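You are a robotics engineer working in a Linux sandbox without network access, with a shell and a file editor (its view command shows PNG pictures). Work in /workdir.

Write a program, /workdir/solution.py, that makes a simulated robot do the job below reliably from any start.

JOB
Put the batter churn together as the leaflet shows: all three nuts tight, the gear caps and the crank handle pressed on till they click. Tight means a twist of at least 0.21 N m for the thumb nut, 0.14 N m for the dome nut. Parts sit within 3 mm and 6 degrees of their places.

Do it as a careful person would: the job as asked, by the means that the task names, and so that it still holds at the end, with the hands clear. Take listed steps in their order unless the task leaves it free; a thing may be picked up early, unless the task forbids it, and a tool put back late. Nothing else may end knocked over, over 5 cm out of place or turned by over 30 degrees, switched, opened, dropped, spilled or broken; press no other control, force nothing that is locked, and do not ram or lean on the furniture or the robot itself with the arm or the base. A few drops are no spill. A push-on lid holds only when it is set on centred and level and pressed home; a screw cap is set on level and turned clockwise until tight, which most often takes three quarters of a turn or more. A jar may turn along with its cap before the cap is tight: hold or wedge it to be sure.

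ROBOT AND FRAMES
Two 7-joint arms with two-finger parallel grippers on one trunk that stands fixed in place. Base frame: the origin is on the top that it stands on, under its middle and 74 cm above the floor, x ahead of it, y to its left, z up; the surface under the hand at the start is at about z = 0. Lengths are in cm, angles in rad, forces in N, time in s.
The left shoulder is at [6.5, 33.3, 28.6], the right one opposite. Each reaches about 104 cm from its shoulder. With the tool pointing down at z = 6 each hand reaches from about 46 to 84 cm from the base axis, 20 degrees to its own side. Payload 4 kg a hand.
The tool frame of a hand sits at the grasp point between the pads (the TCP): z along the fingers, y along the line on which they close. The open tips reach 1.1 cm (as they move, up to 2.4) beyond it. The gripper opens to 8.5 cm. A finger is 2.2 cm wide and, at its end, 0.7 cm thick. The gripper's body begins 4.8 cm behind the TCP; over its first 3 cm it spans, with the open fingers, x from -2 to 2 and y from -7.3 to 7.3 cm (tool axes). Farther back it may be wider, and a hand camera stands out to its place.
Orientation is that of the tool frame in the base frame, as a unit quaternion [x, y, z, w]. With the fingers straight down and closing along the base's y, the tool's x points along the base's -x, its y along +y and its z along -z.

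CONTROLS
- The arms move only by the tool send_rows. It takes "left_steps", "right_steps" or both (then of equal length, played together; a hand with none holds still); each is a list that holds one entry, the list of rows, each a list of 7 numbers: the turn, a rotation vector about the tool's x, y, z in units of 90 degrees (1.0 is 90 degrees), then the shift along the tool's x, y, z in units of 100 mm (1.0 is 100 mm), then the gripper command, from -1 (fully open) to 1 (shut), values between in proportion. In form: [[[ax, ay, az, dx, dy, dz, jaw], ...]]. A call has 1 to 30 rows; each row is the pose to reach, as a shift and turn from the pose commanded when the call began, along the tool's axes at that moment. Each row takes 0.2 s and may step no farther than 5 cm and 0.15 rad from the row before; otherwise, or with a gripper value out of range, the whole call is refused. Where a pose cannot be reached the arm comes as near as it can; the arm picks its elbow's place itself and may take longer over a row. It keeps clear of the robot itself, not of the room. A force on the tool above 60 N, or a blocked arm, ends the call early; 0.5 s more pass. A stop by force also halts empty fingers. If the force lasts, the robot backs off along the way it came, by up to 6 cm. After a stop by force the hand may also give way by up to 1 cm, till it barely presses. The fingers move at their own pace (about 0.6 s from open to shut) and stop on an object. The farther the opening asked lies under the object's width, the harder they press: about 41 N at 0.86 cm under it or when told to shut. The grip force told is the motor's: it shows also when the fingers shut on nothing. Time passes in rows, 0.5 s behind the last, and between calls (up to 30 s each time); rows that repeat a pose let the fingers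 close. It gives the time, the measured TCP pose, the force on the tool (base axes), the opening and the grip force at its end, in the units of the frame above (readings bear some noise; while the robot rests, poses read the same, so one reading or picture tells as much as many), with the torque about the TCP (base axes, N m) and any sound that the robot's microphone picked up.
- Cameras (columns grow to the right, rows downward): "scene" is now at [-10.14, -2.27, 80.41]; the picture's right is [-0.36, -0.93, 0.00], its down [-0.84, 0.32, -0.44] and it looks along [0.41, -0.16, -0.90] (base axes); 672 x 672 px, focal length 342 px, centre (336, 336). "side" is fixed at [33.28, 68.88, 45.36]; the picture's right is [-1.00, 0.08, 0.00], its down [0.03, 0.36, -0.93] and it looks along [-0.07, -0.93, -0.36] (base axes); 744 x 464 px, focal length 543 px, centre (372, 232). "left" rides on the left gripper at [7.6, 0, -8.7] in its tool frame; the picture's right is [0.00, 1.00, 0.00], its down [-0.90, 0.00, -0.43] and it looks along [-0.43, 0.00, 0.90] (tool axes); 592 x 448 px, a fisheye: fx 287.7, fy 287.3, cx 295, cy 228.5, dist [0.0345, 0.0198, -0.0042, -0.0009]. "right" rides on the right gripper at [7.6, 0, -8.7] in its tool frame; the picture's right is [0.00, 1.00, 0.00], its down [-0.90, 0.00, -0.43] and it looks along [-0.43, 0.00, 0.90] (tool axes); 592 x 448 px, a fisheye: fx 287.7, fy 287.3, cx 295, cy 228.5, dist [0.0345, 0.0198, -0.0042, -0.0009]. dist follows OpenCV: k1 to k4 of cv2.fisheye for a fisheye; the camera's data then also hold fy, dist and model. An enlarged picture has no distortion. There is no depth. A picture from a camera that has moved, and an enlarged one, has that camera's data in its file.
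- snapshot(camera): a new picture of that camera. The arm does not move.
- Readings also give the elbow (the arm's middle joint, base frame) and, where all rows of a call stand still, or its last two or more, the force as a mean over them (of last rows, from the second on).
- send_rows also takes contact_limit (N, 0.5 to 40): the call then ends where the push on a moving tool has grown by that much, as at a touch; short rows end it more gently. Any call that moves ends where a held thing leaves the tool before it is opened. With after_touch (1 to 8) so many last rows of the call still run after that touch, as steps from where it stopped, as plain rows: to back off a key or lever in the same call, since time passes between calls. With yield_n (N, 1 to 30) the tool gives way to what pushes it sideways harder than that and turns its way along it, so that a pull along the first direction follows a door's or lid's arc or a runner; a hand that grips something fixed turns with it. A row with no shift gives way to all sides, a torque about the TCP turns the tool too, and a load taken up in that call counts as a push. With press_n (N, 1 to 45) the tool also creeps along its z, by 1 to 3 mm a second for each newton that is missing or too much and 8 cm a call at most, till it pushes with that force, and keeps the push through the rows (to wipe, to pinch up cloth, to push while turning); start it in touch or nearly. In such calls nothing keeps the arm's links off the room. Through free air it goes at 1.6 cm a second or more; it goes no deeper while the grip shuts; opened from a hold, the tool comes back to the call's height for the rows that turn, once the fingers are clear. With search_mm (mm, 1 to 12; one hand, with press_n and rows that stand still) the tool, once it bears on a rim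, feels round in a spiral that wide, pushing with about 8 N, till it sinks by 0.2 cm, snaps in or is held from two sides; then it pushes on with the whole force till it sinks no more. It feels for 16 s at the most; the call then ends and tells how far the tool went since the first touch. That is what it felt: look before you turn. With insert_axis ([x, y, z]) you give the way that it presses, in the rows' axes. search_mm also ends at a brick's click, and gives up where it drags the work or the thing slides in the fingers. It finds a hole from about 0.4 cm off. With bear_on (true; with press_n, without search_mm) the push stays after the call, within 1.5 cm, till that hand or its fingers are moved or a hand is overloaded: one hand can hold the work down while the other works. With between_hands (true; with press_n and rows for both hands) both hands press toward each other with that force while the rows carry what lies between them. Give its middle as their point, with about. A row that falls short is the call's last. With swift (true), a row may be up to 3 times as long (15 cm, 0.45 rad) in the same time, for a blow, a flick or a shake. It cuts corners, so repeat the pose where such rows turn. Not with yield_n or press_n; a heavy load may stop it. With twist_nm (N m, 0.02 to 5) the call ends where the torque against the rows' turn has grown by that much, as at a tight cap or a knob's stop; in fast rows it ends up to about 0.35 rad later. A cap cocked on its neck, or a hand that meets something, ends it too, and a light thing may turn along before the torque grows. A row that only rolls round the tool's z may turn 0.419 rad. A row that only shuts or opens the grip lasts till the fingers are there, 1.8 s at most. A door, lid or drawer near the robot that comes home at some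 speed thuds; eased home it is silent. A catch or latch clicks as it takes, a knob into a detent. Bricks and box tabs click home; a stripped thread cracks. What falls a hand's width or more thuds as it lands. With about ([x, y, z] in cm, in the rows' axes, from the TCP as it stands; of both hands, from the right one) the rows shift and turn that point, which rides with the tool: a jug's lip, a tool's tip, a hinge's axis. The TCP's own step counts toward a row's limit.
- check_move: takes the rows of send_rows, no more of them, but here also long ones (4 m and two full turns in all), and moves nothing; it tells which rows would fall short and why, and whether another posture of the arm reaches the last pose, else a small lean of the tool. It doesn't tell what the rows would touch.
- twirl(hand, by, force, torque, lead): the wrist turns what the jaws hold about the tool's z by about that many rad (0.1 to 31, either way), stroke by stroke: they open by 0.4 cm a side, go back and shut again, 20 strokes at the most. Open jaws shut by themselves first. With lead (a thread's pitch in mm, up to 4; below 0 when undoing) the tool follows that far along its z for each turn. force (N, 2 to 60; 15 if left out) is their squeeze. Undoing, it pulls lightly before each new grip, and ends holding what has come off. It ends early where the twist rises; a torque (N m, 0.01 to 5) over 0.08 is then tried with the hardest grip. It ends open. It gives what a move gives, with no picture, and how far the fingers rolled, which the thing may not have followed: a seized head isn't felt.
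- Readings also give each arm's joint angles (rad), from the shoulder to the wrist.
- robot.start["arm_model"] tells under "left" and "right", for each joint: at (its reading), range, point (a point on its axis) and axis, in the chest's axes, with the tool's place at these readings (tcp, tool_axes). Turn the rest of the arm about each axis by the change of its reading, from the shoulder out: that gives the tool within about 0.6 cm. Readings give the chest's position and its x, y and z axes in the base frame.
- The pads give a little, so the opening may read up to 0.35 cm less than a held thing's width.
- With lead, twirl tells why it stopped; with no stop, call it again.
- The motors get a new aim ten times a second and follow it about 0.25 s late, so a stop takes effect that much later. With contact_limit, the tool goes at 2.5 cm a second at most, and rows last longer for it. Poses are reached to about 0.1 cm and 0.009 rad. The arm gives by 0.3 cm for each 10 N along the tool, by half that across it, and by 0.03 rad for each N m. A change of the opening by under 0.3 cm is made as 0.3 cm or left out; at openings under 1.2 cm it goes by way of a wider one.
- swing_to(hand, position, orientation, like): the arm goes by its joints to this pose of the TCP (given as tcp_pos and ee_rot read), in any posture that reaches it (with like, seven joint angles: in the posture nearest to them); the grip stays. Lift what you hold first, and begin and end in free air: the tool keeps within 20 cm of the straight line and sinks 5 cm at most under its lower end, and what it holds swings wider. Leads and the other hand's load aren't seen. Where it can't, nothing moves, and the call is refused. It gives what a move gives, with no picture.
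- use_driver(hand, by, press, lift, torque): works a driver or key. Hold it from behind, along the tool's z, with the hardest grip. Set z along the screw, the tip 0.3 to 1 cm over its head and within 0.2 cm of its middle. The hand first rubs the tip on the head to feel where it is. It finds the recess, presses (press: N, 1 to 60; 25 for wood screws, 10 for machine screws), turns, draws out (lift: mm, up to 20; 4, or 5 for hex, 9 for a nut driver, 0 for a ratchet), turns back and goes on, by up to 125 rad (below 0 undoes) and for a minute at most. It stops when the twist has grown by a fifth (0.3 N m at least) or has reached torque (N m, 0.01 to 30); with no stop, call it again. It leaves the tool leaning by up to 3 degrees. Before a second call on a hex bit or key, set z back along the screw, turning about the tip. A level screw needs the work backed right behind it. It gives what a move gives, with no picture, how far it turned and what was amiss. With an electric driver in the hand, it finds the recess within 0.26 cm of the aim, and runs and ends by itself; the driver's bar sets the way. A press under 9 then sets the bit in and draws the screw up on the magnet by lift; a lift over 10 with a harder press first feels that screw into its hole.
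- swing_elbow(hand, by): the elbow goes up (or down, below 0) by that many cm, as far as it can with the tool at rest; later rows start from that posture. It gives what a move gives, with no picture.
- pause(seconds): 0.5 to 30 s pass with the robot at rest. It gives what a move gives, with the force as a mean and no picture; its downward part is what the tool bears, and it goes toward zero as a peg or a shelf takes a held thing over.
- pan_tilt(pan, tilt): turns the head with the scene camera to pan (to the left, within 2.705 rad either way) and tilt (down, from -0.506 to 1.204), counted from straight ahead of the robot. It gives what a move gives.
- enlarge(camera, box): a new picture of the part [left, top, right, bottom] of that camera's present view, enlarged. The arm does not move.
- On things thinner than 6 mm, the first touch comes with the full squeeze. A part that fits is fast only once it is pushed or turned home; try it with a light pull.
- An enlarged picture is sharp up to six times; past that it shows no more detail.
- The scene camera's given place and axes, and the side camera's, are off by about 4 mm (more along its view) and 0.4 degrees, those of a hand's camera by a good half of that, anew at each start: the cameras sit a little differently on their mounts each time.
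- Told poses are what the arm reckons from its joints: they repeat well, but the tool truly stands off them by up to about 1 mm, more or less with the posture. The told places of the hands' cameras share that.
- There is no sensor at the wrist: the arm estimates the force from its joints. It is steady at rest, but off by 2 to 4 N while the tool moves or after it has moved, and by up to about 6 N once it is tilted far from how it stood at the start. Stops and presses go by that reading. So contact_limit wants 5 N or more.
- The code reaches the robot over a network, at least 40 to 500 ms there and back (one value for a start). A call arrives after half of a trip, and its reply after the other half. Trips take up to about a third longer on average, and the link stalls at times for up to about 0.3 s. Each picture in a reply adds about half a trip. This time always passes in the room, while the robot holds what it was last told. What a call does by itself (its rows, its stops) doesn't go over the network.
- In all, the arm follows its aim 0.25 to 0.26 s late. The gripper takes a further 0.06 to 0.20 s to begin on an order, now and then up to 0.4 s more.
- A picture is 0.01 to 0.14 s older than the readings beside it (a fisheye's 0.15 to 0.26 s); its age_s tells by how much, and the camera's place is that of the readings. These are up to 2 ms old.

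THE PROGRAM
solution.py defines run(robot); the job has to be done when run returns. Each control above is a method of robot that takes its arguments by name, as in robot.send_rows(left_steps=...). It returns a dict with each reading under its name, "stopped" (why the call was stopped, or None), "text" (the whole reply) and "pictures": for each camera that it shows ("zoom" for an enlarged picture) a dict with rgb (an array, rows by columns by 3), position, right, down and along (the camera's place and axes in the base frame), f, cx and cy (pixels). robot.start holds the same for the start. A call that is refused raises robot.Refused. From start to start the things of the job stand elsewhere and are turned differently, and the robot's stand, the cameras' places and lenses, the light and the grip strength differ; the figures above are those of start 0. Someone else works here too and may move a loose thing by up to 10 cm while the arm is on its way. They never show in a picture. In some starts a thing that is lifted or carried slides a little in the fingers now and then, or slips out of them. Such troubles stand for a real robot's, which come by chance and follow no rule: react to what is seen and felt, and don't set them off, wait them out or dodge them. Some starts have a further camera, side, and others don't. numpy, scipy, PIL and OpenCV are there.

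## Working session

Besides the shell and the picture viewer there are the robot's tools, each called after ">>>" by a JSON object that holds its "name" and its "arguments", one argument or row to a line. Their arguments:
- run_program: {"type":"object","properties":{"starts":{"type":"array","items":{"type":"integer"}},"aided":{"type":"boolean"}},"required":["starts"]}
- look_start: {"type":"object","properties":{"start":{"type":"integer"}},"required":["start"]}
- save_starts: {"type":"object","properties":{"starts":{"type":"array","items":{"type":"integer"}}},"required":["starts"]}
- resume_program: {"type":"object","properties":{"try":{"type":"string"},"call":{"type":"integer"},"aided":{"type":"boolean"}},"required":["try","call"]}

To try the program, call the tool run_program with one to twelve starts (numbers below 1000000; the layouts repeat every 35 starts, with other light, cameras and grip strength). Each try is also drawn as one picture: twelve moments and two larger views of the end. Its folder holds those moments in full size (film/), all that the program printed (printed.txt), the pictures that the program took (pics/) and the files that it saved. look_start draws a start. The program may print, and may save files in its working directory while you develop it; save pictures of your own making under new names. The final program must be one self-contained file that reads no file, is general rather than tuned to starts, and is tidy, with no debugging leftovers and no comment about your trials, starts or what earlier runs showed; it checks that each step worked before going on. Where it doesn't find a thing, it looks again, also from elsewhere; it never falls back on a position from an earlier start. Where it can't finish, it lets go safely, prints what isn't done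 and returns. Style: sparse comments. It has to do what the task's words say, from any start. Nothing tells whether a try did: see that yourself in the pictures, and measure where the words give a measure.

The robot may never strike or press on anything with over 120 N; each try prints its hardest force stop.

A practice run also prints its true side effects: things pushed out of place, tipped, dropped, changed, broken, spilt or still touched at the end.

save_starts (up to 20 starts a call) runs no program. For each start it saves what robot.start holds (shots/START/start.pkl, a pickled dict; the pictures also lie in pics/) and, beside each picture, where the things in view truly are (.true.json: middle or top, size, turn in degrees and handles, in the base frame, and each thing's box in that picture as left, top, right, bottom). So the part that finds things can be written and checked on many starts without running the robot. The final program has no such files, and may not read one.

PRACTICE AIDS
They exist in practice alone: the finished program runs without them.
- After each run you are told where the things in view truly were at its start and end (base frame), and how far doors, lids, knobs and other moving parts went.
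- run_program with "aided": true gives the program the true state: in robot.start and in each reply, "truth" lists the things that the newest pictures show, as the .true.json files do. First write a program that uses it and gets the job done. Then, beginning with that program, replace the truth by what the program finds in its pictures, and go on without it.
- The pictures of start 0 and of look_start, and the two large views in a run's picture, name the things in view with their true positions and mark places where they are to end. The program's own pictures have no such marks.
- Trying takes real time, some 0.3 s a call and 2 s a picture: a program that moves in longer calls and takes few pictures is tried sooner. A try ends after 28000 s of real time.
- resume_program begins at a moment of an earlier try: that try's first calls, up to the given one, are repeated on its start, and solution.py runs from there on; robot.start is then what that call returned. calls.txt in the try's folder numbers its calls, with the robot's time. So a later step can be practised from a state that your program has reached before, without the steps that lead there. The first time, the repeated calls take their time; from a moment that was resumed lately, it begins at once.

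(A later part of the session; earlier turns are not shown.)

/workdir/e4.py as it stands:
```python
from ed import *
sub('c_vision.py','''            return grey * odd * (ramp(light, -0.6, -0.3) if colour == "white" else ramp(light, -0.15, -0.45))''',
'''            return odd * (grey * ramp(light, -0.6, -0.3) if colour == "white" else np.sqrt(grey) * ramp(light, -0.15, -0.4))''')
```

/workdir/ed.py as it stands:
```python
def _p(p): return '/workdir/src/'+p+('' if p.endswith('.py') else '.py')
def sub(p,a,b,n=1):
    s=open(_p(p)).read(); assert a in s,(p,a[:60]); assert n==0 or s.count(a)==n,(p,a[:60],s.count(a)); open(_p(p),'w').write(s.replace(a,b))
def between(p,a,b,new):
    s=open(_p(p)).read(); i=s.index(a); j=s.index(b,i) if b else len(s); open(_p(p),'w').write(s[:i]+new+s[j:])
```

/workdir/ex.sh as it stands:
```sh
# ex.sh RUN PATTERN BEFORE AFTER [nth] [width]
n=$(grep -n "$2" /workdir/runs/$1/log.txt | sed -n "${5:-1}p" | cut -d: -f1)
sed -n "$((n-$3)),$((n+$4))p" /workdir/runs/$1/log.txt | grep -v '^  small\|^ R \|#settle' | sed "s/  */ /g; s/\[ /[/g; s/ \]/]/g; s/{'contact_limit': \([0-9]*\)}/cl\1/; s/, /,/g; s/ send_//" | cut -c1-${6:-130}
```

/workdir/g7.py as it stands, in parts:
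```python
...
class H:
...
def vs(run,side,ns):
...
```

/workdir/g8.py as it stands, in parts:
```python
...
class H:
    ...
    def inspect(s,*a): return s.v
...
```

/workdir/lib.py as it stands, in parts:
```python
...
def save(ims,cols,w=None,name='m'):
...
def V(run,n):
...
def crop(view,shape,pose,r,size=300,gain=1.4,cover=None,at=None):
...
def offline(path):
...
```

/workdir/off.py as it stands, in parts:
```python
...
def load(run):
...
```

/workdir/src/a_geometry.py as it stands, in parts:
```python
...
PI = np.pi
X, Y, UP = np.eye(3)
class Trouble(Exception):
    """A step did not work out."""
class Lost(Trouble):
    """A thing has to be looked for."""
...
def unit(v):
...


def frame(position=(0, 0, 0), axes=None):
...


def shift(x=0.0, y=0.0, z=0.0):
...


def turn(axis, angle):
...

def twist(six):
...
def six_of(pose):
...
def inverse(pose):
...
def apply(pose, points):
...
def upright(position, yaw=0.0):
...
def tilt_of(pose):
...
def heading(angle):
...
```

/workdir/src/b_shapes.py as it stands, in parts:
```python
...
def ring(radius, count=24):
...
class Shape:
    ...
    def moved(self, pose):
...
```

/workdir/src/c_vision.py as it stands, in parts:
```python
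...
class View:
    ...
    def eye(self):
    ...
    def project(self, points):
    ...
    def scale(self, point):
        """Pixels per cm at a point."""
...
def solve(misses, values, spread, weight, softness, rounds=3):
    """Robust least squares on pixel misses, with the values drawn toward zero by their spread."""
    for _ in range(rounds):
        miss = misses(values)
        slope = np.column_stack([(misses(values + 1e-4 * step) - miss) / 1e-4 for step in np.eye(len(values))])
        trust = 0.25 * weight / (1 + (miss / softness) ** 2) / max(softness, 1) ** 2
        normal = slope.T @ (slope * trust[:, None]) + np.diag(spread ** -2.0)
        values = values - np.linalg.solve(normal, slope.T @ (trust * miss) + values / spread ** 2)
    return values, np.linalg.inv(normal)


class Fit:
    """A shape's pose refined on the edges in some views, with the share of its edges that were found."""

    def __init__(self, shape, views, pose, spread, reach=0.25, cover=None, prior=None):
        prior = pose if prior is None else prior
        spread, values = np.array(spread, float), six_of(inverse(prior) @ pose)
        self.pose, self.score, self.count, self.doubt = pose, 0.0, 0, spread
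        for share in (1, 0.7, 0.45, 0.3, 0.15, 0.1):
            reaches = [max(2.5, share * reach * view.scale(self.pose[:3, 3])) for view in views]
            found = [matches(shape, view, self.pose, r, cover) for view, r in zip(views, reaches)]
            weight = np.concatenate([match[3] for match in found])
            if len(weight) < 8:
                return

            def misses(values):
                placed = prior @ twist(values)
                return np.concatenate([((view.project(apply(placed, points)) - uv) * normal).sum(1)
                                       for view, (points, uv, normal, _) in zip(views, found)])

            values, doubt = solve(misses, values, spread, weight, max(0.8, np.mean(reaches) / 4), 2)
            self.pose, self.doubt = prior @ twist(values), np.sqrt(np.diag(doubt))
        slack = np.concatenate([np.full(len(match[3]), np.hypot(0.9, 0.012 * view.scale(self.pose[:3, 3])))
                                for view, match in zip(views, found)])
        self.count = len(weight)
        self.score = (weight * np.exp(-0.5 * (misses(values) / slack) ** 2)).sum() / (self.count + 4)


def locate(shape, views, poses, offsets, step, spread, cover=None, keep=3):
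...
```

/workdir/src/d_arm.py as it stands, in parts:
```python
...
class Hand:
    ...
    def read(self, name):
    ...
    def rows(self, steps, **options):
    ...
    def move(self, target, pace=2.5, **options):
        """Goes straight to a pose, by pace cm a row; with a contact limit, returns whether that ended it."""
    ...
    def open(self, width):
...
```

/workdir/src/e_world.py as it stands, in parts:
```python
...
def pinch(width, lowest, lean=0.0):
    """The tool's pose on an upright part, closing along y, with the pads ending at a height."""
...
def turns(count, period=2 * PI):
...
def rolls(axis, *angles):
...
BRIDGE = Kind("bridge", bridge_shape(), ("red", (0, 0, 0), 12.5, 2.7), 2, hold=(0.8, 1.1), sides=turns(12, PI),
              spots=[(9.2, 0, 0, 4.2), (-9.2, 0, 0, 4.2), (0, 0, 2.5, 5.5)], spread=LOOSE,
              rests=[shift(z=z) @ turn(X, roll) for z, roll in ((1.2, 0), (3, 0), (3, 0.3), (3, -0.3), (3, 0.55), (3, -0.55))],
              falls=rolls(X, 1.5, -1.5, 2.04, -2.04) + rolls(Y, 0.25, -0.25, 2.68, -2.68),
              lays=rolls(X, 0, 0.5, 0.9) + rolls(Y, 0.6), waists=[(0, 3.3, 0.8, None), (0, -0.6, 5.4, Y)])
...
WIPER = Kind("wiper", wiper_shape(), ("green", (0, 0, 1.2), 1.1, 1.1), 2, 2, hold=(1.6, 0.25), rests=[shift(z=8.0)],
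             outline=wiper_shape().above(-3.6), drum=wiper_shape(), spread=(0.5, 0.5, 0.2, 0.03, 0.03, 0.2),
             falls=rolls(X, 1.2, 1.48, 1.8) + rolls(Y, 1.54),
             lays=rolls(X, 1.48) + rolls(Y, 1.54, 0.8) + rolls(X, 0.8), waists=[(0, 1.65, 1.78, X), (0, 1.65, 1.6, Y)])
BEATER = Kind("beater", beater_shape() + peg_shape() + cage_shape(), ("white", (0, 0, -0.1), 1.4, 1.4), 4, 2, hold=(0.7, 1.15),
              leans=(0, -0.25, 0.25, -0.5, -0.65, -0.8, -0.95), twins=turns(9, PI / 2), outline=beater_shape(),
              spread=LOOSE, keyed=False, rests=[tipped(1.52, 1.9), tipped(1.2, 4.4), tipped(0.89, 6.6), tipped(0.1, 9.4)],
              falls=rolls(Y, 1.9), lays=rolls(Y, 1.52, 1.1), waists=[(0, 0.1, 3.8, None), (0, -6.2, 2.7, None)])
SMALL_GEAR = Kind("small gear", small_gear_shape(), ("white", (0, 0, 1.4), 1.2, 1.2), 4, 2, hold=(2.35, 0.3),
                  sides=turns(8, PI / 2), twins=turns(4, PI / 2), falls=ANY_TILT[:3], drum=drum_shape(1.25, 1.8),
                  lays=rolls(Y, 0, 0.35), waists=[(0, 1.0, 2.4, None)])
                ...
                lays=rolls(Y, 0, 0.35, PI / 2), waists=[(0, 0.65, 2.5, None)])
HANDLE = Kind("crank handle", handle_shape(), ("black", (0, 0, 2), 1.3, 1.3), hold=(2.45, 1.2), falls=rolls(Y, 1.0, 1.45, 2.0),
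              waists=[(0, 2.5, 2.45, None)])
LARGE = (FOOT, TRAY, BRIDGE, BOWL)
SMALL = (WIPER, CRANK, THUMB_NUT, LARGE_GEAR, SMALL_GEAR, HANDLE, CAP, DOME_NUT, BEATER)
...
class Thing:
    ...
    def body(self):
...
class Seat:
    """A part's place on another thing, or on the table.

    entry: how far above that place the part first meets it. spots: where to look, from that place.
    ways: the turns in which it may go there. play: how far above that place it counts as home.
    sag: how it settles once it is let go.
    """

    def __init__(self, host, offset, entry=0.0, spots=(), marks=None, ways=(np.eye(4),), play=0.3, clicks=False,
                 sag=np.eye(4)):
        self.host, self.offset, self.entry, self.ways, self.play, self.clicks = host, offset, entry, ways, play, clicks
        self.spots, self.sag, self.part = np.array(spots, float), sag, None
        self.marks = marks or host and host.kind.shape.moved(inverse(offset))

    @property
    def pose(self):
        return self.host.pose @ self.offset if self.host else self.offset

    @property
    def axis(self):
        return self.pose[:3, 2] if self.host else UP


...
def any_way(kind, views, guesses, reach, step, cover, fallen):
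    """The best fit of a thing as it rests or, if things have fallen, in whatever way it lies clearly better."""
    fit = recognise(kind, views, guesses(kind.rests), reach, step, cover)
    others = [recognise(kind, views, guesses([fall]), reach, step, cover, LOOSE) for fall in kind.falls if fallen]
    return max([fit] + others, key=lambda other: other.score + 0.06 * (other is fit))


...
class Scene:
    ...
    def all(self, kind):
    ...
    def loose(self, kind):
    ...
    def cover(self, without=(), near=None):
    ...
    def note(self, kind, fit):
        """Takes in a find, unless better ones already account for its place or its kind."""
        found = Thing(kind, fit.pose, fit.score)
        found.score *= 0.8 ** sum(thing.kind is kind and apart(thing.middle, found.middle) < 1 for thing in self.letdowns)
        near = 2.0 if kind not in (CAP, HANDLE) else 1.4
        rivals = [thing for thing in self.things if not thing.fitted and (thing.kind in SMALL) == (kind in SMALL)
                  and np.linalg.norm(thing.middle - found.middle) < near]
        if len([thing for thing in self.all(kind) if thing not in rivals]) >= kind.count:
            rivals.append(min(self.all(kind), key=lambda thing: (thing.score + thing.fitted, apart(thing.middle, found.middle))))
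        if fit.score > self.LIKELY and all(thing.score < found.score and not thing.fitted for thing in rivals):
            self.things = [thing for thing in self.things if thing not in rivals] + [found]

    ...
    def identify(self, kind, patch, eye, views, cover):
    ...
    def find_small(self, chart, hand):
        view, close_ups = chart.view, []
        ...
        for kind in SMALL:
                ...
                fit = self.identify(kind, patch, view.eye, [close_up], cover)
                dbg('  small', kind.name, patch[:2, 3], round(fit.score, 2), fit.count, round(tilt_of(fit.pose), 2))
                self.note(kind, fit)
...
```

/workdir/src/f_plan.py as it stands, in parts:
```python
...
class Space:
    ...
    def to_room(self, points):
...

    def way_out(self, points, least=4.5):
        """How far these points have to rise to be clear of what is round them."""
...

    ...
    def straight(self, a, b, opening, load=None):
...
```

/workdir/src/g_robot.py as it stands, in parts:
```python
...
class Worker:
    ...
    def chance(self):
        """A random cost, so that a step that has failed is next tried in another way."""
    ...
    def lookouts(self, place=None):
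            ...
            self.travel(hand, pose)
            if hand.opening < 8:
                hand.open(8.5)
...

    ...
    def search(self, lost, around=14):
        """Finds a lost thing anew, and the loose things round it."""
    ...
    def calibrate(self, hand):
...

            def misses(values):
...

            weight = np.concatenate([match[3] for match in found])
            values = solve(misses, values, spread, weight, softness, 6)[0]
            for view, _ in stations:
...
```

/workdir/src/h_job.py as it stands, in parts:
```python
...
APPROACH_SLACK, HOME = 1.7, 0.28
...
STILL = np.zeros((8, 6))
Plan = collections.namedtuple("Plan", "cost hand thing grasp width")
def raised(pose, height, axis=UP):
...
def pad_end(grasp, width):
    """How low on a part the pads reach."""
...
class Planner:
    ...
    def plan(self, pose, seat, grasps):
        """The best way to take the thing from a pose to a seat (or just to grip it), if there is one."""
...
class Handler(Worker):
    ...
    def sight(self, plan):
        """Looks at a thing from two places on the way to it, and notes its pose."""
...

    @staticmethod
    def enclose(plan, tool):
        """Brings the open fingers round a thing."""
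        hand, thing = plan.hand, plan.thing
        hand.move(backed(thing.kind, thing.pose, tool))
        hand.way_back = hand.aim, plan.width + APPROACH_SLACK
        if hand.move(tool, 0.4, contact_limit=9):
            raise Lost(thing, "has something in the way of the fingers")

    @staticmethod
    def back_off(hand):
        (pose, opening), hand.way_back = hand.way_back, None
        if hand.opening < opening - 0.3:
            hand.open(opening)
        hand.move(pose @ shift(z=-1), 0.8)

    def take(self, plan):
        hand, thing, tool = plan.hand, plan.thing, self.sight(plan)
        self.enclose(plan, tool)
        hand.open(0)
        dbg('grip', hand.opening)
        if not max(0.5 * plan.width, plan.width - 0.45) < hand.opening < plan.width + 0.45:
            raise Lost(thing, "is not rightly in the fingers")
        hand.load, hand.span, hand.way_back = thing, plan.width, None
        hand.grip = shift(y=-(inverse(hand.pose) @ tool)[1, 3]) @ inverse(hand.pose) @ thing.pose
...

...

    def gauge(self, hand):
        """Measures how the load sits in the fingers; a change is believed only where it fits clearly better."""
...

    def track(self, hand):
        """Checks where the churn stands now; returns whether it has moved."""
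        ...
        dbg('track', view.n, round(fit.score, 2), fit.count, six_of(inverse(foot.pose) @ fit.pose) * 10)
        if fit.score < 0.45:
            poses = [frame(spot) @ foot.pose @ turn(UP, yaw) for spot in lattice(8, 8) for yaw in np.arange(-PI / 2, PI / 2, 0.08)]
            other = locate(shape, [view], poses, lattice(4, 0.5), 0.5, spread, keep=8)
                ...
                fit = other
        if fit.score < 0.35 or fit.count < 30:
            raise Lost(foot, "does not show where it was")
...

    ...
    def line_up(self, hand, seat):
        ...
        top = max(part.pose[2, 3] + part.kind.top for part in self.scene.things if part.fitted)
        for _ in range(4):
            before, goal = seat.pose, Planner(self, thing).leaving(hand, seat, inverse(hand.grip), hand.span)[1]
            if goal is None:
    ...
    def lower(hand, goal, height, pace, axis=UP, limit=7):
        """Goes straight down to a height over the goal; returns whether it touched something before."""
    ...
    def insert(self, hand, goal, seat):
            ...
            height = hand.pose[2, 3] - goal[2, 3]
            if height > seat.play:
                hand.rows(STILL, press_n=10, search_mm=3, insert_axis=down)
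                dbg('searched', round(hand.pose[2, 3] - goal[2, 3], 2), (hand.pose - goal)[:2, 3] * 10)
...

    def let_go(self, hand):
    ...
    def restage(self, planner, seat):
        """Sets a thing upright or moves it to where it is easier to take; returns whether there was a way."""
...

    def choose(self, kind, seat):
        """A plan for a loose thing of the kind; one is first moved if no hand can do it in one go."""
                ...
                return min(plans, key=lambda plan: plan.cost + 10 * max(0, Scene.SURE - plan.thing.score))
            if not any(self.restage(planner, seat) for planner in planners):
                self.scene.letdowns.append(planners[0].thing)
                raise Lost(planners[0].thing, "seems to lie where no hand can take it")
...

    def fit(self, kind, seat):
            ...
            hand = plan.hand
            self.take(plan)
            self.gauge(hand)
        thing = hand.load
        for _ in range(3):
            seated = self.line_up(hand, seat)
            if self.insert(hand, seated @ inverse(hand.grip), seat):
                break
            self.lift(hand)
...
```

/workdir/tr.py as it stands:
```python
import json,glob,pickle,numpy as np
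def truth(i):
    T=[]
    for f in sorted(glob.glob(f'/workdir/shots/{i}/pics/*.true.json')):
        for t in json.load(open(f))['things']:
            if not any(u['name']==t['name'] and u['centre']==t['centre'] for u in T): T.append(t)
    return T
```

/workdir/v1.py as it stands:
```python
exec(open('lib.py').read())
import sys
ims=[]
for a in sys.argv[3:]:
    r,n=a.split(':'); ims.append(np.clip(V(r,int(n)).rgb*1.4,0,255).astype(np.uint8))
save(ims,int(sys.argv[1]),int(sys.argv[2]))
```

```bash
cd /workdir && cat > fl.sh <<'E'
# fl.sh RUN PATTERN N
awk -v p="$2" '$0~p{b=1} b&&/^=====|^TROUBLE|^ FOUND|^TRUTH|^far|^near|^grip|^held|^LEFT|^SLIDE|^seat|^lowered|^searched|^confirm|^drag/' /workdir/runs/$1/log.txt | sed 's/  */ /g; s/\[ /[/g; s/ grip \[.*//; s/\b0\././g; s/, /,/g' | cut -c1-${W:-120} | head -$3
E
sh ex.sh 025_start53 'SLIDE 1111' 3 6 1 200; sh ex.sh 025_start41 'CHAOS drop dome' 0 8 1 120; grep -A60 'CHAOS drop dome' runs/025_start41/log.txt | grep 'small dome' | head -8; python v1.py 3 400 025_start41:262 025_start41:263 025_start41:264
```

```text
 REFUSED swing_to right [34.88674652183873,-13.257513431173756,28.0] it found no way there; nothing moved
 #1109 t3126 r swing [29.71,-16.72,23.28] F [-1.5,2.1,-0.9] w 2.48 20.1 
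 #1110 t3133 r swing [34.92,-13.25,28.05] F [1.2,1.9,-0.3] w 2.48 20.1 
SLIDE 1111 crank handle [-0.66 -0.01 2.02] -> [-1.17 -15.17 26.39] at [46.8 -3. 1.9] 4.0 162
 #1111 t3134 r 1r j-1.00 [34.92,-13.26,28.01] F [1.3,1.9,-0.3] w 8.48 0.0 heard: thud
SLIDE 1113 crank handle [-1.17 -15.17 26.39] -> [-0.86 -14.68 26.56] at [46.8 -3.6 1.8] 1.0 180
track 399 0.64 333 [-1.01 -0.55 -0.17 -0. 0. 0.02]
 #1114 t3150 r swing [37.78,-12.14,27.09] F [-1.5,1.9,-0.2] w 8.53 0.1 
track 400 0.59 101 [0.35 1.14 -0.01 -0. 0. 0.03]
respin 401 0.71 39 [-0.19 -0.11 -0.01 0.06 0.16 -0.46]
TRUTH CHAOS drop dome nut 3.6
 #787 t1829 l 1r j0.06 [29.09,-20.52,11.09] F [0.1,0.5,0.8] w 4.03 0.1 
 #788 t1830 l 1r j1.00 [29.09,-20.52,11.08] F [0.0,0.4,0.9] w 0.0 24.8 
TROUBLE the dome nut has slipped out of the fingers
 #789 t1836 l swing [52.0,15.04,23.04] F [-1.1,1.0,1.0] w 0.0 24.7 
 #790 t1838 l swing [40.61,48.27,31.21] F [0.3,1.8,1.2] w 0.0 24.8 
 #791 t1841 l swing [14.99,56.28,35.0] F [1.7,1.0,0.6] w 0.0 24.7 
 #792 t1849 r swing [32.79,-24.67,27.99] F [-0.7,-0.6,1.5] w 8.48 0.1 
  small dome nut [ 27.6 -42.7] 0.36 115 2.1
  small dome nut [ 34.2 -17.2] 0.6 109 1.57
  small dome nut [ 33.9 -17.2] 0.38 85 1.6
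  small dome nut [ 52.2 -20.8] 0.39 80 1.63
  small dome nut [ 28.5 -39.7] 0.52 73 1.75
  small dome nut [ 30.9 -16.3] 0.29 92 0.39
  small dome nut [ 16.5 -15.7] 0.59 77 2.13
  small dome nut [ 34.5 -17.8] 0.3 82 1.54
```

View /workdir/pics/m.png

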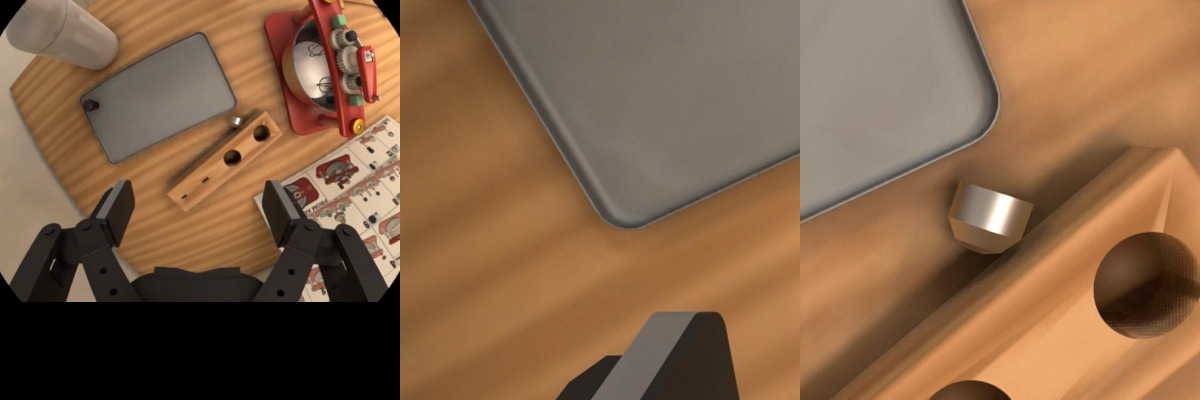

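```bash
cd /workdir && python - <<'E'
from ed import *
sub('c_vision','''    """A shape's pose refined on the edges in some views, with the share of its edges that were found."""''','''    """A shape's pose refined on the edges in some views.

    score: the share of its edges that were found. weakest: that share for the direction in which it is least.
    """''')
sub('c_vision','self.pose, self.score, self.count, self.doubt = pose, 0.0, 0, spread','self.pose, self.score, self.weakest, self.count = pose, 0.0, 0.0, 0')
sub('c_vision','''            values, doubt = solve(misses, values, spread, weight, max(0.8, np.mean(reaches) / 4), 2)
            self.pose, self.doubt = prior @ twist(values), np.sqrt(np.diag(doubt))''','''            values = solve(misses, values, spread, weight, max(0.8, np.mean(reaches) / 4), 2)
            self.pose = prior @ twist(values)''')
sub('c_vision','    return values, np.linalg.inv(normal)','    return values')
sub('g_robot','softness, 6)[0]','softness, 6)')
sub('c_vision','''        self.count = len(weight)
        self.score = (weight * np.exp(-0.5 * (misses(values) / slack) ** 2)).sum() / (self.count + 4)
''','''        hits = weight * np.exp(-0.5 * (misses(values) / slack) ** 2)
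        facing = (np.concatenate([match[2] for match in found]) @ ring(1, 16).T) ** 8
        self.count, self.score = len(hits), hits.sum() / (len(hits) + 4)
        self.weakest = (hits @ facing / (facing.sum(0) + 1)).min()
''')
E
cat > d6.py <<'E'
exec(open('lib.py').read())
import re,sys,os
K={k.name:k for k in SMALL}
for run in sys.argv[1:]:
    L=open(f'runs/{run}/log.txt').read().split('\n'); w=offline(run+'/ck_end.pkl'); w.scene.things=[t for t in w.scene.things if t.kind not in SMALL]
    side=None; lo=0; todo=[]; seen=set(); drop=None; N=len(os.listdir(f'runs/{run}/v'))
    for l in L:
        m=re.match(r'(?:far \D+|near |held |track |seat |confirm )(\d+)',l)
        if m: lo=int(m[1])
        if 'CHAOS drop' in l: drop=l.split('drop ')[1].rsplit(' ',1)[0]
        m=re.match(r'  small (\D+) \[\s*(\S+)\s+(\S+)\s*\] (\S+) (\d+) (\S+)',l)
        if m and m[1]==drop and float(m[4])>0.47 and drop not in('wiper','beater'):
            key=(m[1],round(float(m[2])/2),round(float(m[3])/2))
            if key not in seen: seen.add(key); todo.append((K[m[1]],np.array([float(m[2]),float(m[3]),1.0]),float(m[4]),lo))
    out=[]
    for kind,p,sc,lo in todo[:14]:
        for n in range(lo+1,min(N,lo+60)):
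            v=V(run,n)
            if v.bend is None and np.linalg.norm(v.project(p[None])[0]-v.size/2)<130 and v.eye[2]>25: break
        else: continue
        v.pose=v.tool@max((h.mount for h in w.hands),key=lambda m:0); w.scene.upset={kind}
        f=w.scene.identify(kind,upright(p),v.eye,[v],w.scene.cover(near=p)); out.append(f"{kind.name[:7]}({p[0]:.0f},{p[1]:.0f}) {f.score*100:.0f}/{f.weakest*100:.0f}")
    print(run[-2:],'; '.join(out),flush=True)
E
(python d6.py 025_start{41,47,39} & python d6.py 025_start{53,42,50}; wait); for s in 53 42 50; do grep -A200 'CHAOS drop dome' runs/025_start$s/log.txt | grep '^===== \(stage \)\?dome' | tail -2; done
```

```text
53 crank a(33,-61) 11/4; crank h(27,-66) 84/70; crank h(47,-2) 73/47; crank h(47,-4) 45/34; crank h(47,-3) 59/39; crank h(47,-2) 45/37
42 large g(29,-17) 83/79; dome nu(37,-13) 86/85
50 thumb n(26,-39) 89/87; small g(26,-33) 88/87; small g(74,-41) 26/5; small g(18,-15) 47/37; dome nu(36,-30) 88/87; crank h(27,-50) 77/71
41 gear ca(25,-18) 90/82; large g(26,-30) 91/87; dome nu(34,-17) 49/20; dome nu(28,-40) 12/4; dome nu(16,-16) 58/1; dome nu(52,-16) 53/5; dome nu(52,-14) 62/0; dome nu(-5,-25) 66/0; dome nu(52,-2) 47/4; dome nu(-4,-5) 39/8; dome nu(-5,-25) 48/0; dome nu(-5,-29) 51/16; dome nu(52,-10) 41/8
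47 small g(28,-15) 90/89; small g(27,-9) 91/90; gear ca(32,-14) 85/80; crank h(33,-21) 86/72; crank h(42,36) 85/82
39 large g(32,-26) 60/54; crank a(26,-32) 12/3; crank h(20,-36) 47/43
===== dome nut left 0.82 lean 0.0 [ 36.33 -12.98   1.3 ]
===== dome nut right 0.41 lean 0.0 [ 35.84 -29.49   1.29]
```

```bash
cd /workdir && grep -B6 'TROUBLE the foot does not' runs/025_start53/log.txt | cut -c1-130; for x in "53 ===== bridge 24" "42 CHAOS.drop.bridge 16" "50 CHAOS.drop.small 22" "39 ===== wiper 26"; do set -- $x; echo "-- $1"; if [ $2 = "=====" ]; then sh fl.sh 025_start$1 "===== $3" $4; else sh fl.sh 025_start$1 "$2" $3; fi; done
```

```text
   REFUSED swing_to right [34.243500553927056, -15.489129953058296, 33.10748501291549] it found no way there; nothing moved
   #1104 t3099 r swing   [38.39, -40.94, 16.91] F [-0.9, 1.1, -0.4] w 2.48 19.7   
   #1105 t3104 r swing   [34.23, -15.47, 33.12] F [-1.0, 2.1, -1.4] w 2.48 19.3   
   #1106 t3106 r swing   [34.2, -15.44, 27.13] F [-1.2, 2.0, -0.5] w 2.48 19.2   
track 398 0.45 12 [-0.46 -0.36 -0.01  0.   -0.    0.03]
retrack 0.28 88 [-38.37  73.34  -0.     0.     0.    -5.37]
TROUBLE the foot does not show where it was
-- 53
===== bridge right .67 lean .15 [13.57 5.21 5.23]
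far bridge 82 .63 364 [-.02 -.36 -.06 .06 -.01 .01]
near 87 .58 664 .59 [14.24 4.9 2.81] tilt .056
grip .8
held 88 [.56,.67,.74] 1 [-.69 -.32 .35 .01 .16 .03]
SLIDE 172 churn bridge [-.09 .01 1.16] -> [-.16 .04 1.76] at [29.9 -27.6 25.2] 95.0 1
seat 92 .57 248 [-.21 .45 -.25 -.01 .01 -.01]
held 96 [.09,.13,.22] 2 [-1.76 -.52 3.25 -.04 -.54 -.26]
TROUBLE the bridge has shifted in the fingers
seat 100 .75 249 [-.24 .42 .29 -.01 .01 -.01]
held 104 [.09,.14,.2] 1 [-.09 -.1 .03 -.07 . -.32]
TROUBLE the bridge has shifted in the fingers
seat 108 .71 250 [.06 .25 .2 -. .03 -. ]
held 112 [.08,.16,.19] 1 [.24 .82 .03 -. -.04 -.23]
TROUBLE the bridge has shifted in the fingers
LEFT 222 churn bridge [48.0,20.9,3.7] -176.0 0
 FOUND bridge [48.2 20.9 3.5] .78 err [.19 -.03 -.19] tilt 1/0 yaw 4/-176.0
===== bridge right .37 lean .0 [48.19 20.87 3.51]
far bridge 119 .76 365 [-.18 .08 .11 . -.01 . ]
near 124 .73 665 .74 [47.99 20.93 1.19] tilt .002
grip .8
held 125 [.57,.7,.71] 1 [.09 -.57 .36 -.02 -.11 -.01]
seat 129 .64 248 [-.19 .76 .34 -.01 .04 -.01]
held 133 [.26,.71,.74] 1 [-.12 .31 -.04 -.02 -.02 -.37]
-- 42
TRUTH CHAOS drop bridge 5.6
LEFT 162 churn bridge [20.0,43.8,5.3] 91.0 0
TRUTH 162 churn bridge [20.0,43.7,9.7] 91.0 0 -> [20.0,43.8,5.3] 91.0 0
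held 77 [.07,.13,.75] 2 [-12.25 -.04 41.76 .06 -.14 .02]
SLIDE 169 churn bridge [-1.22 . 5.56] -> [-.69 -.01 5.77] at [38.2 -18. 24.2] 44.0 7
SLIDE 170 churn bridge [-.69 -.01 5.77] -> [-2.92 -1.91 10.78] at [59.5 -25.9 5.9] 21.0 11
TRUTH 170 bowl wiper [46.4,-25.6,5.3] -90.0 0 -> [46.2,-25.6,5.3] -91.0 0
TRUTH 170 bowl wiper [46.4,-31.1,5.3] -90.0 0 -> [46.0,-31.1,5.3] -91.0 2
TRUTH 170 wire beater [47.5,-7.8,4.2] -167.0 51 -> [47.3,-7.8,4.2] -168.0 51
TROUBLE the bridge has slipped out of the fingers
LEFT 171 churn bridge [59.5,-25.9,5.9] 21.0 11
 FOUND bridge [59.6 -25.8 5.8] .82 err [.08 .15 -.12] tilt 11/11 yaw 21/21.0
===== bridge right .79 lean .15 [59.58 -25.75 5.78]
far bridge 84 .75 352 [-.11 -.11 .11 . -. -. ]
near 89 .72 608 .67 [59.06 -25.87 3.53] tilt .19
grip .82
-- 50
TRUTH CHAOS drop small gear 3.5
LEFT 569 small gear [25.7,-27.6,1.3] -86.0 0
TRUTH 569 small gear [25.7,-27.6,9.3] -87.0 1 -> [25.7,-27.6,1.3] -86.0 0
TROUBLE the small gear has slipped out of the fingers
 FOUND small gear [26. -33.2 1.4] .89 err [.01 .03 .06] tilt 0/0 yaw 93/-87.0
 FOUND small gear [25.7 -27.7 1.4] .9 err [.01 -.06 .06] tilt 0/0 yaw 93/-86.0
===== small gear left 2.69 lean .0 [25.71 -27.66 1.36]
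far small gear 212 .9 96 [.08 -.01 .01 . -. .01]
near 213 .85 192 .85 [25.75 -27.57 .33] tilt .001
grip 2.28
held 214 [.22,.67,.69] 1 [.72 -.15 .08 -. .09 -. ]
seat 217 .53 366 [.95 .31 .07 -.01 .01 -. ]
held 219 [.8,.81,.83] 0 [.02 .04 .01 -. -. . ]
lowered .03 [.27 -.07]
LEFT 612 small gear [35.4,-1.5,13.0] -93.0 0
confirm 220 .9 .9 80 [.31 -.11 .31 -.01 -.01 -. ] [35.46 -1.43 12.14]
===== small gear left 2.17 lean .15 [26.01 -33.17 1.36]
far small gear 221 .9 96 [.06 -.09 -.01 -. -. . ]
near 222 .91 192 .91 [26.09 -33.12 .38] tilt .0
grip 2.28
held 223 [.77,.83,.77] 1 [.28 .06 .06 .01 .1 -.01]
seat 226 .68 289 [-.36 -1.45 -.14 . -.01 -.03]
-- 39
===== wiper right 1.81 lean .0 [45.06 -28.39 5.27]
far wiper 104 .7 81 [-.97 -.15 -.18 .01 .01 -.02]
near 105 .58 139 .59 [45.31 -29.33 8.01] tilt .021
grip 1.6
held 106 [.6,.69,.64] 1 [-.53 -.06 -.02 .06 .13 -.04]
SLIDE 297 bowl wiper [-.03 -.01 5.29] -> [-.05 .04 5.61] at [29.2 7.9 16.4] -169.0 1
seat 108 .72 150 [-.32 -.55 -.42 . . -.13]
held 110 [.35,.51,.59] 1 [1.15 -.15 .02 -.06 .13 -.05]
lowered .43 [.47 .11]
searched .44 [2.17 .61]
seat 112 .7 150 [-.26 -.54 -.5 . . -.12]
held 114 [.49,.49,.57] 0 [.02 -.04 . -. . -. ]
lowered .43 [.84 .17]
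searched .46 [2.64 .17]
seat 116 .71 150 [-.61 -.44 -.84 . . -.17]
held 118 [.48,.51,.55] 0 [-.02 -.05 -. .01 . -.01]
lowered .46 [1.02 -.08]
searched .48 [2.32 .72]
TROUBLE the wiper does not go home
seat 120 .69 143 [-.71 -.67 -.72 . . -.21]
held 122 [.44,.5,.55] 1 [-.5 -.15 -.01 -.02 .02 -.03]
lowered .41 [1.53 -.35]
searched .43 [3.13 -.85]
seat 124 .53 167 [-.94 -.78 -1.43 -. -. -.06]
held 126 [.42,.47,.54] 1 [-.37 .22 -.02 .03 .08 .12]
lowered .47 [.1 .39]
```

```bash
cd /workdir && sh ex.sh 025_start50 'TROUBLE the small gear has shifted' 9 0 1 200; grep 'SLIDE.*small\|^held 22' runs/025_start50/log.txt | cut -c1-170; cat > g9.py <<'E'
exec(open('g7.py').read().split("if __name__")[0])
import re
def case(run,n):
    L=open(f'runs/{run}/log.txt').read().split('\n'); i=next(i for i,l in enumerate(L) if l.startswith(f'held {n} '))
    head=next(l for l in L[i::-1] if l.startswith('=====')); name,side=re.match(r'===== (?:stage )?(.*) (left|right)',head).groups()
    kind={k.name:k for k in SMALL+LARGE}[name]; v=vs(run,side,range(n,min(n+len(kind.spots),10000))) if kind is BRIDGE else vs(run,side,[n])
    v=[x for x in v if np.allclose(x.tool,v[0].tool,atol=0.02)]
    op=float(re.search(r' w (\S+)',next(l for l in L[i::-1] if ' w ' in l and l.startswith('   #')))[1])
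    h=H(kind,v,twist(np.array(eval(L[i].split('grip ')[1]))),op); h.span=kind.hold[0]
    return h
if __name__=='__main__':
    ims=[]
    for run,n in (('025_start50',228),('025_start39',106),('025_start39',114),('025_start53',96)):
        h=case(run,n); k=h.load.kind; ims.append(crop(h.v[-1],k.shape,h.pose@h.grip,min(k.radius,5.5)+0.4,380))
    save(ims,4)
E
python g9.py
```

```text
 #627 t1605 l 10r j1.00 cl20 [25.97,-33.08,7.72] F [0.0,-1.5,-0.5] w 2.28 42.7 
held 223 [0.77,0.83,0.77] 1 [0.28 0.06 0.06 0.01 0.1 -0.01] grip [-0.262,0.002,2.815,-1.422,2.653,-0.106]
 #630 t1614 l swing [42.21,-4.64,23.49] F [0.5,-3.2,-0.9] w 2.21 43.2 
track 224 0.56 274 [0.3 -0.33 -0.18 -0.01 0. -0.07]
respin 225 0.72 156 [-0.21 -1.46 -0.09 0.03 -0. 1.23]
 #635 t1620 l 9r j1.00 [31.73,-8.09,17.88] F [-2.3,-3.1,-0.2] w 2.21 42.8 
seat 226 0.68 289 [-0.36 -1.45 -0.14 0. -0.01 -0.03]
 #638 t1623 l 4r j1.00 [35.17,-7.97,17.9] F [-0.1,-3.4,-1.1] w 2.21 42.3 
held 228 [0.2,0.26,0.29] 1 [-0.13 0.32 0.01 0.01 0.08 -0.01] grip [-0.188,0.028,2.767,-1.424,2.662,-0.098]
TROUBLE the small gear has shifted in the fingers
held 223 [0.77, 0.83, 0.77] 1 [ 0.28  0.06  0.06  0.01  0.1  -0.01] grip [-0.262, 0.002, 2.815, -1.422, 2.653, -0.106]
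held 228 [0.2, 0.26, 0.29] 1 [-0.13  0.32  0.01  0.01  0.08 -0.01] grip [-0.188, 0.028, 2.767, -1.424, 2.662, -0.098]
```

View /workdir/pics/m.png

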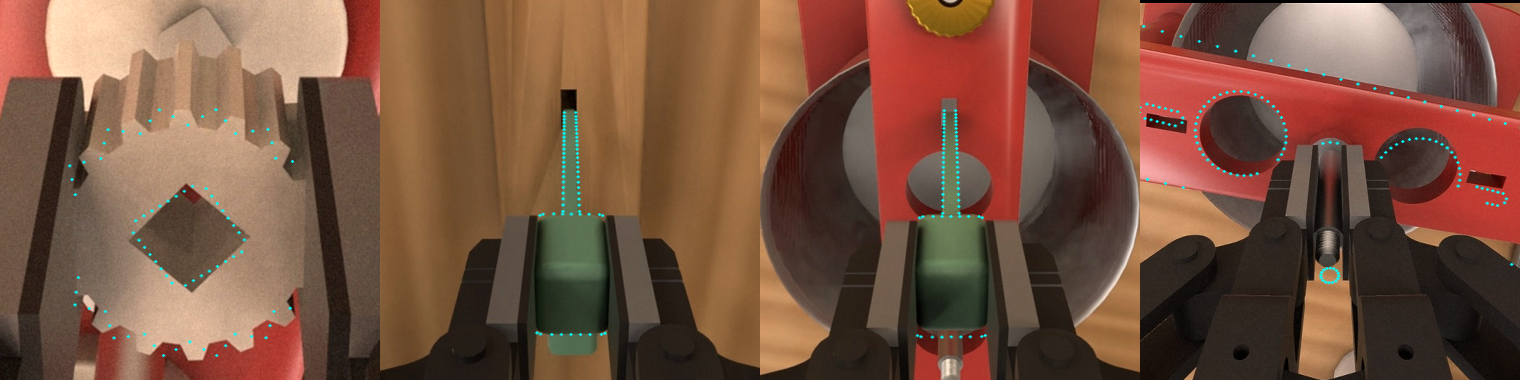

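```bash
cd /workdir && cat > e9.py <<'E'
from ed import *
between('h_job','    def gauge(self','    def track','''    @staticmethod
    def gauge(hand):
        """Measures how the load sits in the fingers; a change is believed only where it fits clearly better."""
        kind, pads = hand.load.kind, hand.pose @ shift(z=1.5)
        if kind is BEATER:
            on_corners = hand.opening > 0.85
            hand.grip = hand.grip @ turn(UP, np.arctan2(hand.grip[1, 1], hand.grip[1, 0]) + on_corners * PI / 4)
        views, held = hand.inspect(hand.pose @ hand.grip, kind.spots + (0, 0, 0, 0.4)), shift(z=-1.5) @ hand.grip
        shape, level = kind.shape.moved(held), unit(np.cross(pads[:3, 1], UP))
        slides = np.array([aside * level - drop * UP for aside in np.linspace(-0.3, 0.3, 7)
                           for drop in np.arange(-0.5, kind.top - kind.hold[1], 0.1)])
        ways = rolls(Y, *np.linspace(-0.4, 0.4, 21))
        if kind in (BRIDGE, SMALL_GEAR):
            ways += [held @ spin @ inverse(held) for spin in rolls(UP, *np.linspace(-0.6, 0.6, 40))]
        fits = [Fit(shape, views, pads, (0.01, 0.03, 0.005, 0.003, 0.002, 0.01), 0.1),
                Fit(shape, views, pads, (0.1, 0.06, 0.02, 0.02, 0.03, 0.04), 0.25),
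                locate(shape, views, [pads @ way for way in ways], slides, 0.1, (0.1, 0.06, 0.1, 0.02, 0.05, 0.04), keep=6)]
        fit = fits[np.argmax([fit.score + fit.weakest - doubt for fit, doubt in zip(fits, (0, 0.08, 0.24))])]
        dbg('held', views[0].n, ' '.join(f'{f.score * 100:.0f}/{f.weakest * 100:.0f}' for f in fits), fits.index(fit), six_of(inverse(pads) @ fit.pose) * 10, 'grip', six_of(hand.grip).round(3).tolist())
        if fit.score < 0.3:
            raise Trouble(f"the {kind.name} has shifted in the fingers")
        hand.grip = inverse(hand.pose) @ fit.pose @ held

''')
sub('h_job','''            self.take(plan)
            self.gauge(hand)
''','''            self.take(plan)
            self.gauge(hand)
            if pad_end(inverse(hand.grip), hand.span) > 0.7 * kind.top + 0.3 * kind.hold[1]:
                self.lower(hand, plan.thing.pose @ inverse(hand.grip), -0.3, 0.2)
                self.let_go(hand)
                raise Lost(plan.thing, "had slid to the ends of the fingers")
''')
sub('h_job','''        if fit.score < 0.45:
''','''        if fit.count < 30:
            return False
        if fit.score < 0.45:
''')
sub('h_job','if fit.score < 0.35 or fit.count < 30:','if fit.score < 0.35:')
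sub('g_robot','if hand.opening < 8:','if hand.opening < 8 and not hand.load:')
# how far a part may stay above its place
sub('h_job','''            if height > seat.play:
                hand.rows(STILL, press_n=10''','''            if height > min(seat.play, HOME):
                hand.rows(STILL, press_n=10''')
sub('e_world','''ways=(np.eye(4),), play=0.3, clicks=False,
                 sag=np.eye(4)):
        self.host, self.offset, self.entry, self.ways, self.play, self.clicks = host, offset, entry, ways, play, clicks
        self.spots, self.sag, self.part = np.array(spots, float), sag, None
''','''ways=(np.eye(4),), play=None, clicks=False,
                 sag=np.eye(4)):
        self.host, self.offset, self.entry, self.ways, self.clicks = host, offset, entry, ways, clicks
        self.spots, self.sag, self.part = np.array(spots, float), sag, None
        self.play = play or np.clip(entry / 4, 0.3, 0.7)
''')
sub('e_world','play: how far above that place it counts as home.','play: how far above that place it may seem to be and yet be let go.')
# recognition
sub('c_vision','''        self.weakest = (hits @ facing / (facing.sum(0) + 1)).min()
''','''        self.weakest = (hits @ facing / (facing.sum(0) + 1)).min()

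    @property
    def merit(self):
        """The score, lowered where only edges that run one way were found."""
        return min(self.score, self.weakest + 0.25)
''')
sub('e_world','key=lambda other: other.score + 0.06 * (other is fit))','key=lambda other: other.merit + 0.06 * (other is fit))')
sub('e_world','''        found = Thing(kind, fit.pose, fit.score)
''','''        score = fit.merit if kind in SMALL else fit.score
        found = Thing(kind, fit.pose, score)
''')
sub('e_world','if fit.score > self.LIKELY and all(thing.score < found.score','if score > self.LIKELY and all(thing.score < found.score')
sub('e_world',"round(fit.score, 2), fit.count, round(tilt_of(fit.pose), 2))","round(fit.score, 2), fit.count, round(tilt_of(fit.pose), 2), round(fit.weakest, 2))")
sub('e_world','''falls=rolls(Y, 1.0, 1.45, 2.0),
              waists=''','''falls=rolls(Y, 1.0, 1.45, 2.0, PI),
              lays=rolls(Y, 0, 1.45), waists=''')
sub('e_world','''            lays=rolls(X, 1.48) + rolls(Y, 1.54, 0.8) + rolls(X, 0.8), waists=[(0, 1.65, 1.78, X), (0, 1.65, 1.6, Y)])''',
'''            lays=rolls(X, 1.48) + rolls(Y, 1.54, 0.8) + rolls(X, 0.8),
             waists=[(0, 1.65, 1.78, X), (0, 1.65, 1.6, Y), (0, -2.5, 1.4, X), (0, -2.5, 0.38, Y)])''')
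sub('h_job','''    def choose(self''','''    def drag(self, planner):
        """Draws a thing into the open with the shut fingers pressed on top of it; returns whether there was a way."""
        thing, spaces = planner.thing, planner.spaces
        points, top = thing.body.cloud, apply(thing.pose, thing.kind.mark)
        top[2] = points[np.linalg.norm((points - top)[:, :2], axis=1) < 1.2, 2].max()
        way = max((4.5 * heading(k * PI / 8) for k in range(16)),
                  key=lambda way: self.chance() + sum(spaces[self.left].room(points + share * way) for share in (0.2, 0.5, 1)))
        for lean, aside, spin, hand in itertools.product((0, 0.35, -0.35), (0, 0.1), turns(12), spaces):
            tool = frame(top + aside * way) @ spin @ pinch(0, 0, lean)
            if all(spaces[hand].straight(tool, frame(step) @ tool, 0) > 0.05 for step in (way, 6 * UP)):
                dbg('===== drag', thing.kind.name, hand.side, top, way, lean, aside)
                tool = self.sight(Plan(0, hand, thing, inverse(thing.pose) @ tool, -APPROACH_SLACK))
                hand.move(raised(tool, 1.0))
                if self.lower(hand, tool, -0.7, 0.1):
                    steps = [np.r_[share * way @ tool[:3, :3], 0, 0, 0] for share in np.clip(np.linspace(-0.4, 1, 22), 0, 1)]
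                    hand.rows(steps, press_n=8, insert_axis=(-tool[2, :3]).tolist())
                hand.move(raised(hand.aim, 4), 0.8)
                self.search(thing, 4)
                return True
        return False

    def choose(self''')
sub('h_job','''            if not any(self.restage(planner, seat) for planner in planners):
''','''            if not any(self.restage(planner, seat) for planner in planners) and not any(map(self.drag, planners)):
''')
sub('h_job','''        for _ in range(4):
            if not self.scene.loose(kind):''','''        for _ in range(5):
            if not self.scene.loose(kind):''')
sub('f_plan','''    def way_out(''','''    def room(self, points):
        return min(self.tree.query(points)[0].min(), self.to_room(points).min())

    def way_out(''')
E
python e9.py; cat > g10.py <<'E'
exec(open('g9.py').read().split("if __name__=='__main__':\n    ims")[0])
import sys
OUT=[]
def dbg(*a): OUT.append(a)
for s in sys.argv[1:]:
    run='025_start'+s; L=open(f'runs/{run}/log.txt').read().split('\n')
    for l in L:
        if not l.startswith('held'): continue
        n=int(l.split()[1]); h=case(run,n); old=np.array(l.split(' grip')[0].rsplit('[',1)[1].strip('] ').split(),float)
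        try: Handler.gauge(h); e=''
        except Trouble: e='FAIL'
        o=OUT[-1]
        if e or abs(o[4][:3]-old[:3]).max()>0.9 or abs(o[4][3:]-old[3:]).max()>0.35: print(s,n,h.load.kind.name[:8],o[2],o[3],o[4].round(1),'old',old.round(1),e,flush=True)
E
(python g10.py 53 39 45 48 36 & python g10.py 50 42 41 47 37; wait) | sed 's/  */ /g; s/\[ /[/g; s/\b0\././g'
```

```text
53 96 bridge 9/7 14/6 70/64 2 [-1.4 -.3 5.7 . . -.8] old [-1.8 -.5 3.2 -. -.5 -.3] 
50 166 wiper 57/28 60/32 73/40 2 [2.8 .1 -2.2 . -2.3 -. ] old [-. .2 -. -. -. . ] 
50 178 wiper 51/30 53/29 65/49 2 [-3. -.3 4.4 -. .5 -.3] old [.3 . . .1 . -. ] 
53 104 bridge 10/8 16/6 70/65 2 [-1.4 -.3 5.8 .1 . -.8] old [-.1 -.1 . -.1 . -.3] 
53 112 bridge 10/9 20/17 71/65 2 [-1.4 -.3 5.8 .1 . -.8] old [.2 .8 . -. -. -.2] 
50 228 small ge 27/19 30/28 90/89 2 [-.8 -. .5 .3 -.1 -2.3] old [-.1 .3 . . .1 -. ] 
50 233 small ge 23/17 28/24 90/89 2 [-.8 -. .5 .3 -.1 -2.3] old [-.6 .3 -. . -.1 -.1] 
50 238 small ge 21/15 28/25 90/89 2 [-.8 . .5 .3 -.2 -2.3] old [-. .2 -. -. . . ] 
53 208 wiper 59/46 75/50 79/67 2 [.8 -.4 -1. -.1 -1.1 -.1] old [-.2 -.4 . -.1 -.1 .1] 
42 55 bowl 44/17 69/36 82/75 2 [3.1 .3 -.7 .1 . -.1] old [3.1 -.4 1.2 -. . -.1] 
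42 98 bridge 18/16 28/21 54/46 2 [.1 .1 -.2 -.1 .1 .6] old [-.6 .4 -. -.1 .2 . ] 
53 381 dome nut 25/7 77/69 83/75 1 [-1.1 -.4 .2 .1 . .6] old [-1.6 -.5 1.2 .1 . .5] 
53 404 crank ha 9/2 11/6 16/8 0 [-. . . -. . -.] old [. .1 . -. . -. ] FAIL
39 82 thumb nu 66/63 63/57 64/60 0 [-.1 -. -. . . -. ] old [-.2 -.3 -. .1 .1 -.7] 
39 110 wiper 29/3 43/15 53/50 2 [-2.6 -.1 6.2 -.1 .6 -.1] old [1.2 -.2 . -.1 .1 -. ] 
39 114 wiper 39/14 44/25 52/43 2 [-2.7 -.2 5.3 -.1 .5 -. ] old [. -. . -. . -.] 
39 118 wiper 38/24 42/28 52/36 2 [-3. .4 5.2 .1 .5 .1] old [-. -. -. . . -.] 
39 126 wiper 36/25 39/30 47/39 2 [-2.9 -. 4.5 .1 .4 . ] old [-.4 .2 -. . .1 .1] 
39 134 wiper 62/28 66/39 72/52 2 [1.1 .3 -.7 . -.7 .1] old [. .2 . -. -. -. ] 
39 138 wiper 51/12 59/26 63/45 2 [-1.9 .1 3.4 . .4 -. ] old [.5 .1 . -. .1 . ] 
42 246 large ge 66/62 70/60 78/64 0 [-.1 . -. . -. . ] old [.4 . -1.4 -. -.1 . ] 
41 82 bridge 52/35 60/39 64/56 2 [. .1 -1.2 . .2 -. ] old [-.4 .2 -.1 . .3 -. ] 
39 268 crank ha 53/41 54/41 67/53 2 [-.9 -.1 -1.3 -. -4. -. ] old [-.4 -.1 .1 -.1 . -.1] 
41 122 wiper 56/27 62/34 74/40 2 [.7 -. .7 .1 -1.4 -. ] old [.2 -. . .1 -. . ] 
45 133 wiper 53/30 60/34 76/46 2 [-.1 .2 -.1 -.1 -1.2 . ] old [-2.1 .1 2.8 -.1 -.1 -. ] 
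48 101 thumb nu 20/8 50/37 77/63 2 [-1.7 . 4.1 -.1 -.5 .1] old [-.9 .3 2.9 . -.1 .1] 
36 48 bowl 40/21 71/49 78/72 2 [3. -.3 .7 -. .1 -. ] old [.2 .2 -. . .2 -.2] 
36 54 bowl 78/63 79/65 89/80 2 [2. -.3 1.2 -.1 -.2 . ] old [. .1 -. -. . -. ] 
36 127 wiper 28/16 57/35 69/44 2 [-.5 .3 -.2 -.1 -1.5 .1] old [-.2 .5 -.2 -.1 -1.1 .1] 
```

```bash
cd /workdir && cat > g11.py <<'E'
exec(open('g9.py').read().split("if __name__=='__main__':\n    ims")[0])
def dbg(*a): pass
ims=[]
for s,n in ((50,166),(41,122),(45,133),(50,178)):
    h=case(f'025_start{s}',n); v=h.v[0]; g=h.grip; a=crop(v,WIPER.shape,h.pose@g,3.6,640,at=apply(h.pose@g,(0,0,-0.8)))[:,200:440]
    Handler.gauge(h); b=crop(v,WIPER.shape,h.pose@h.grip,3.6,640,at=apply(h.pose@g,(0,0,-0.8)))[:,200:440]
    ims+=[a,b]; print(six_of(g),v.size,v.scale(h.pose[:3,3]))
save(ims[:6],6)
E
python g11.py
```

```text
[ 0.01 -0.    2.64  0.01 -3.14 -0.  ] [592 592] 68.37524522663216
[-0.03  0.    2.64 -0.    3.14 -0.  ] [592 592] 69.36537185101211
[ 0.03 -0.    2.63  0.    3.14  0.  ] [592 592] 69.10537790529045
[-0.24  0.02  2.69 -0.01  2.99 -0.01] [592 592] 69.33927338983268
```

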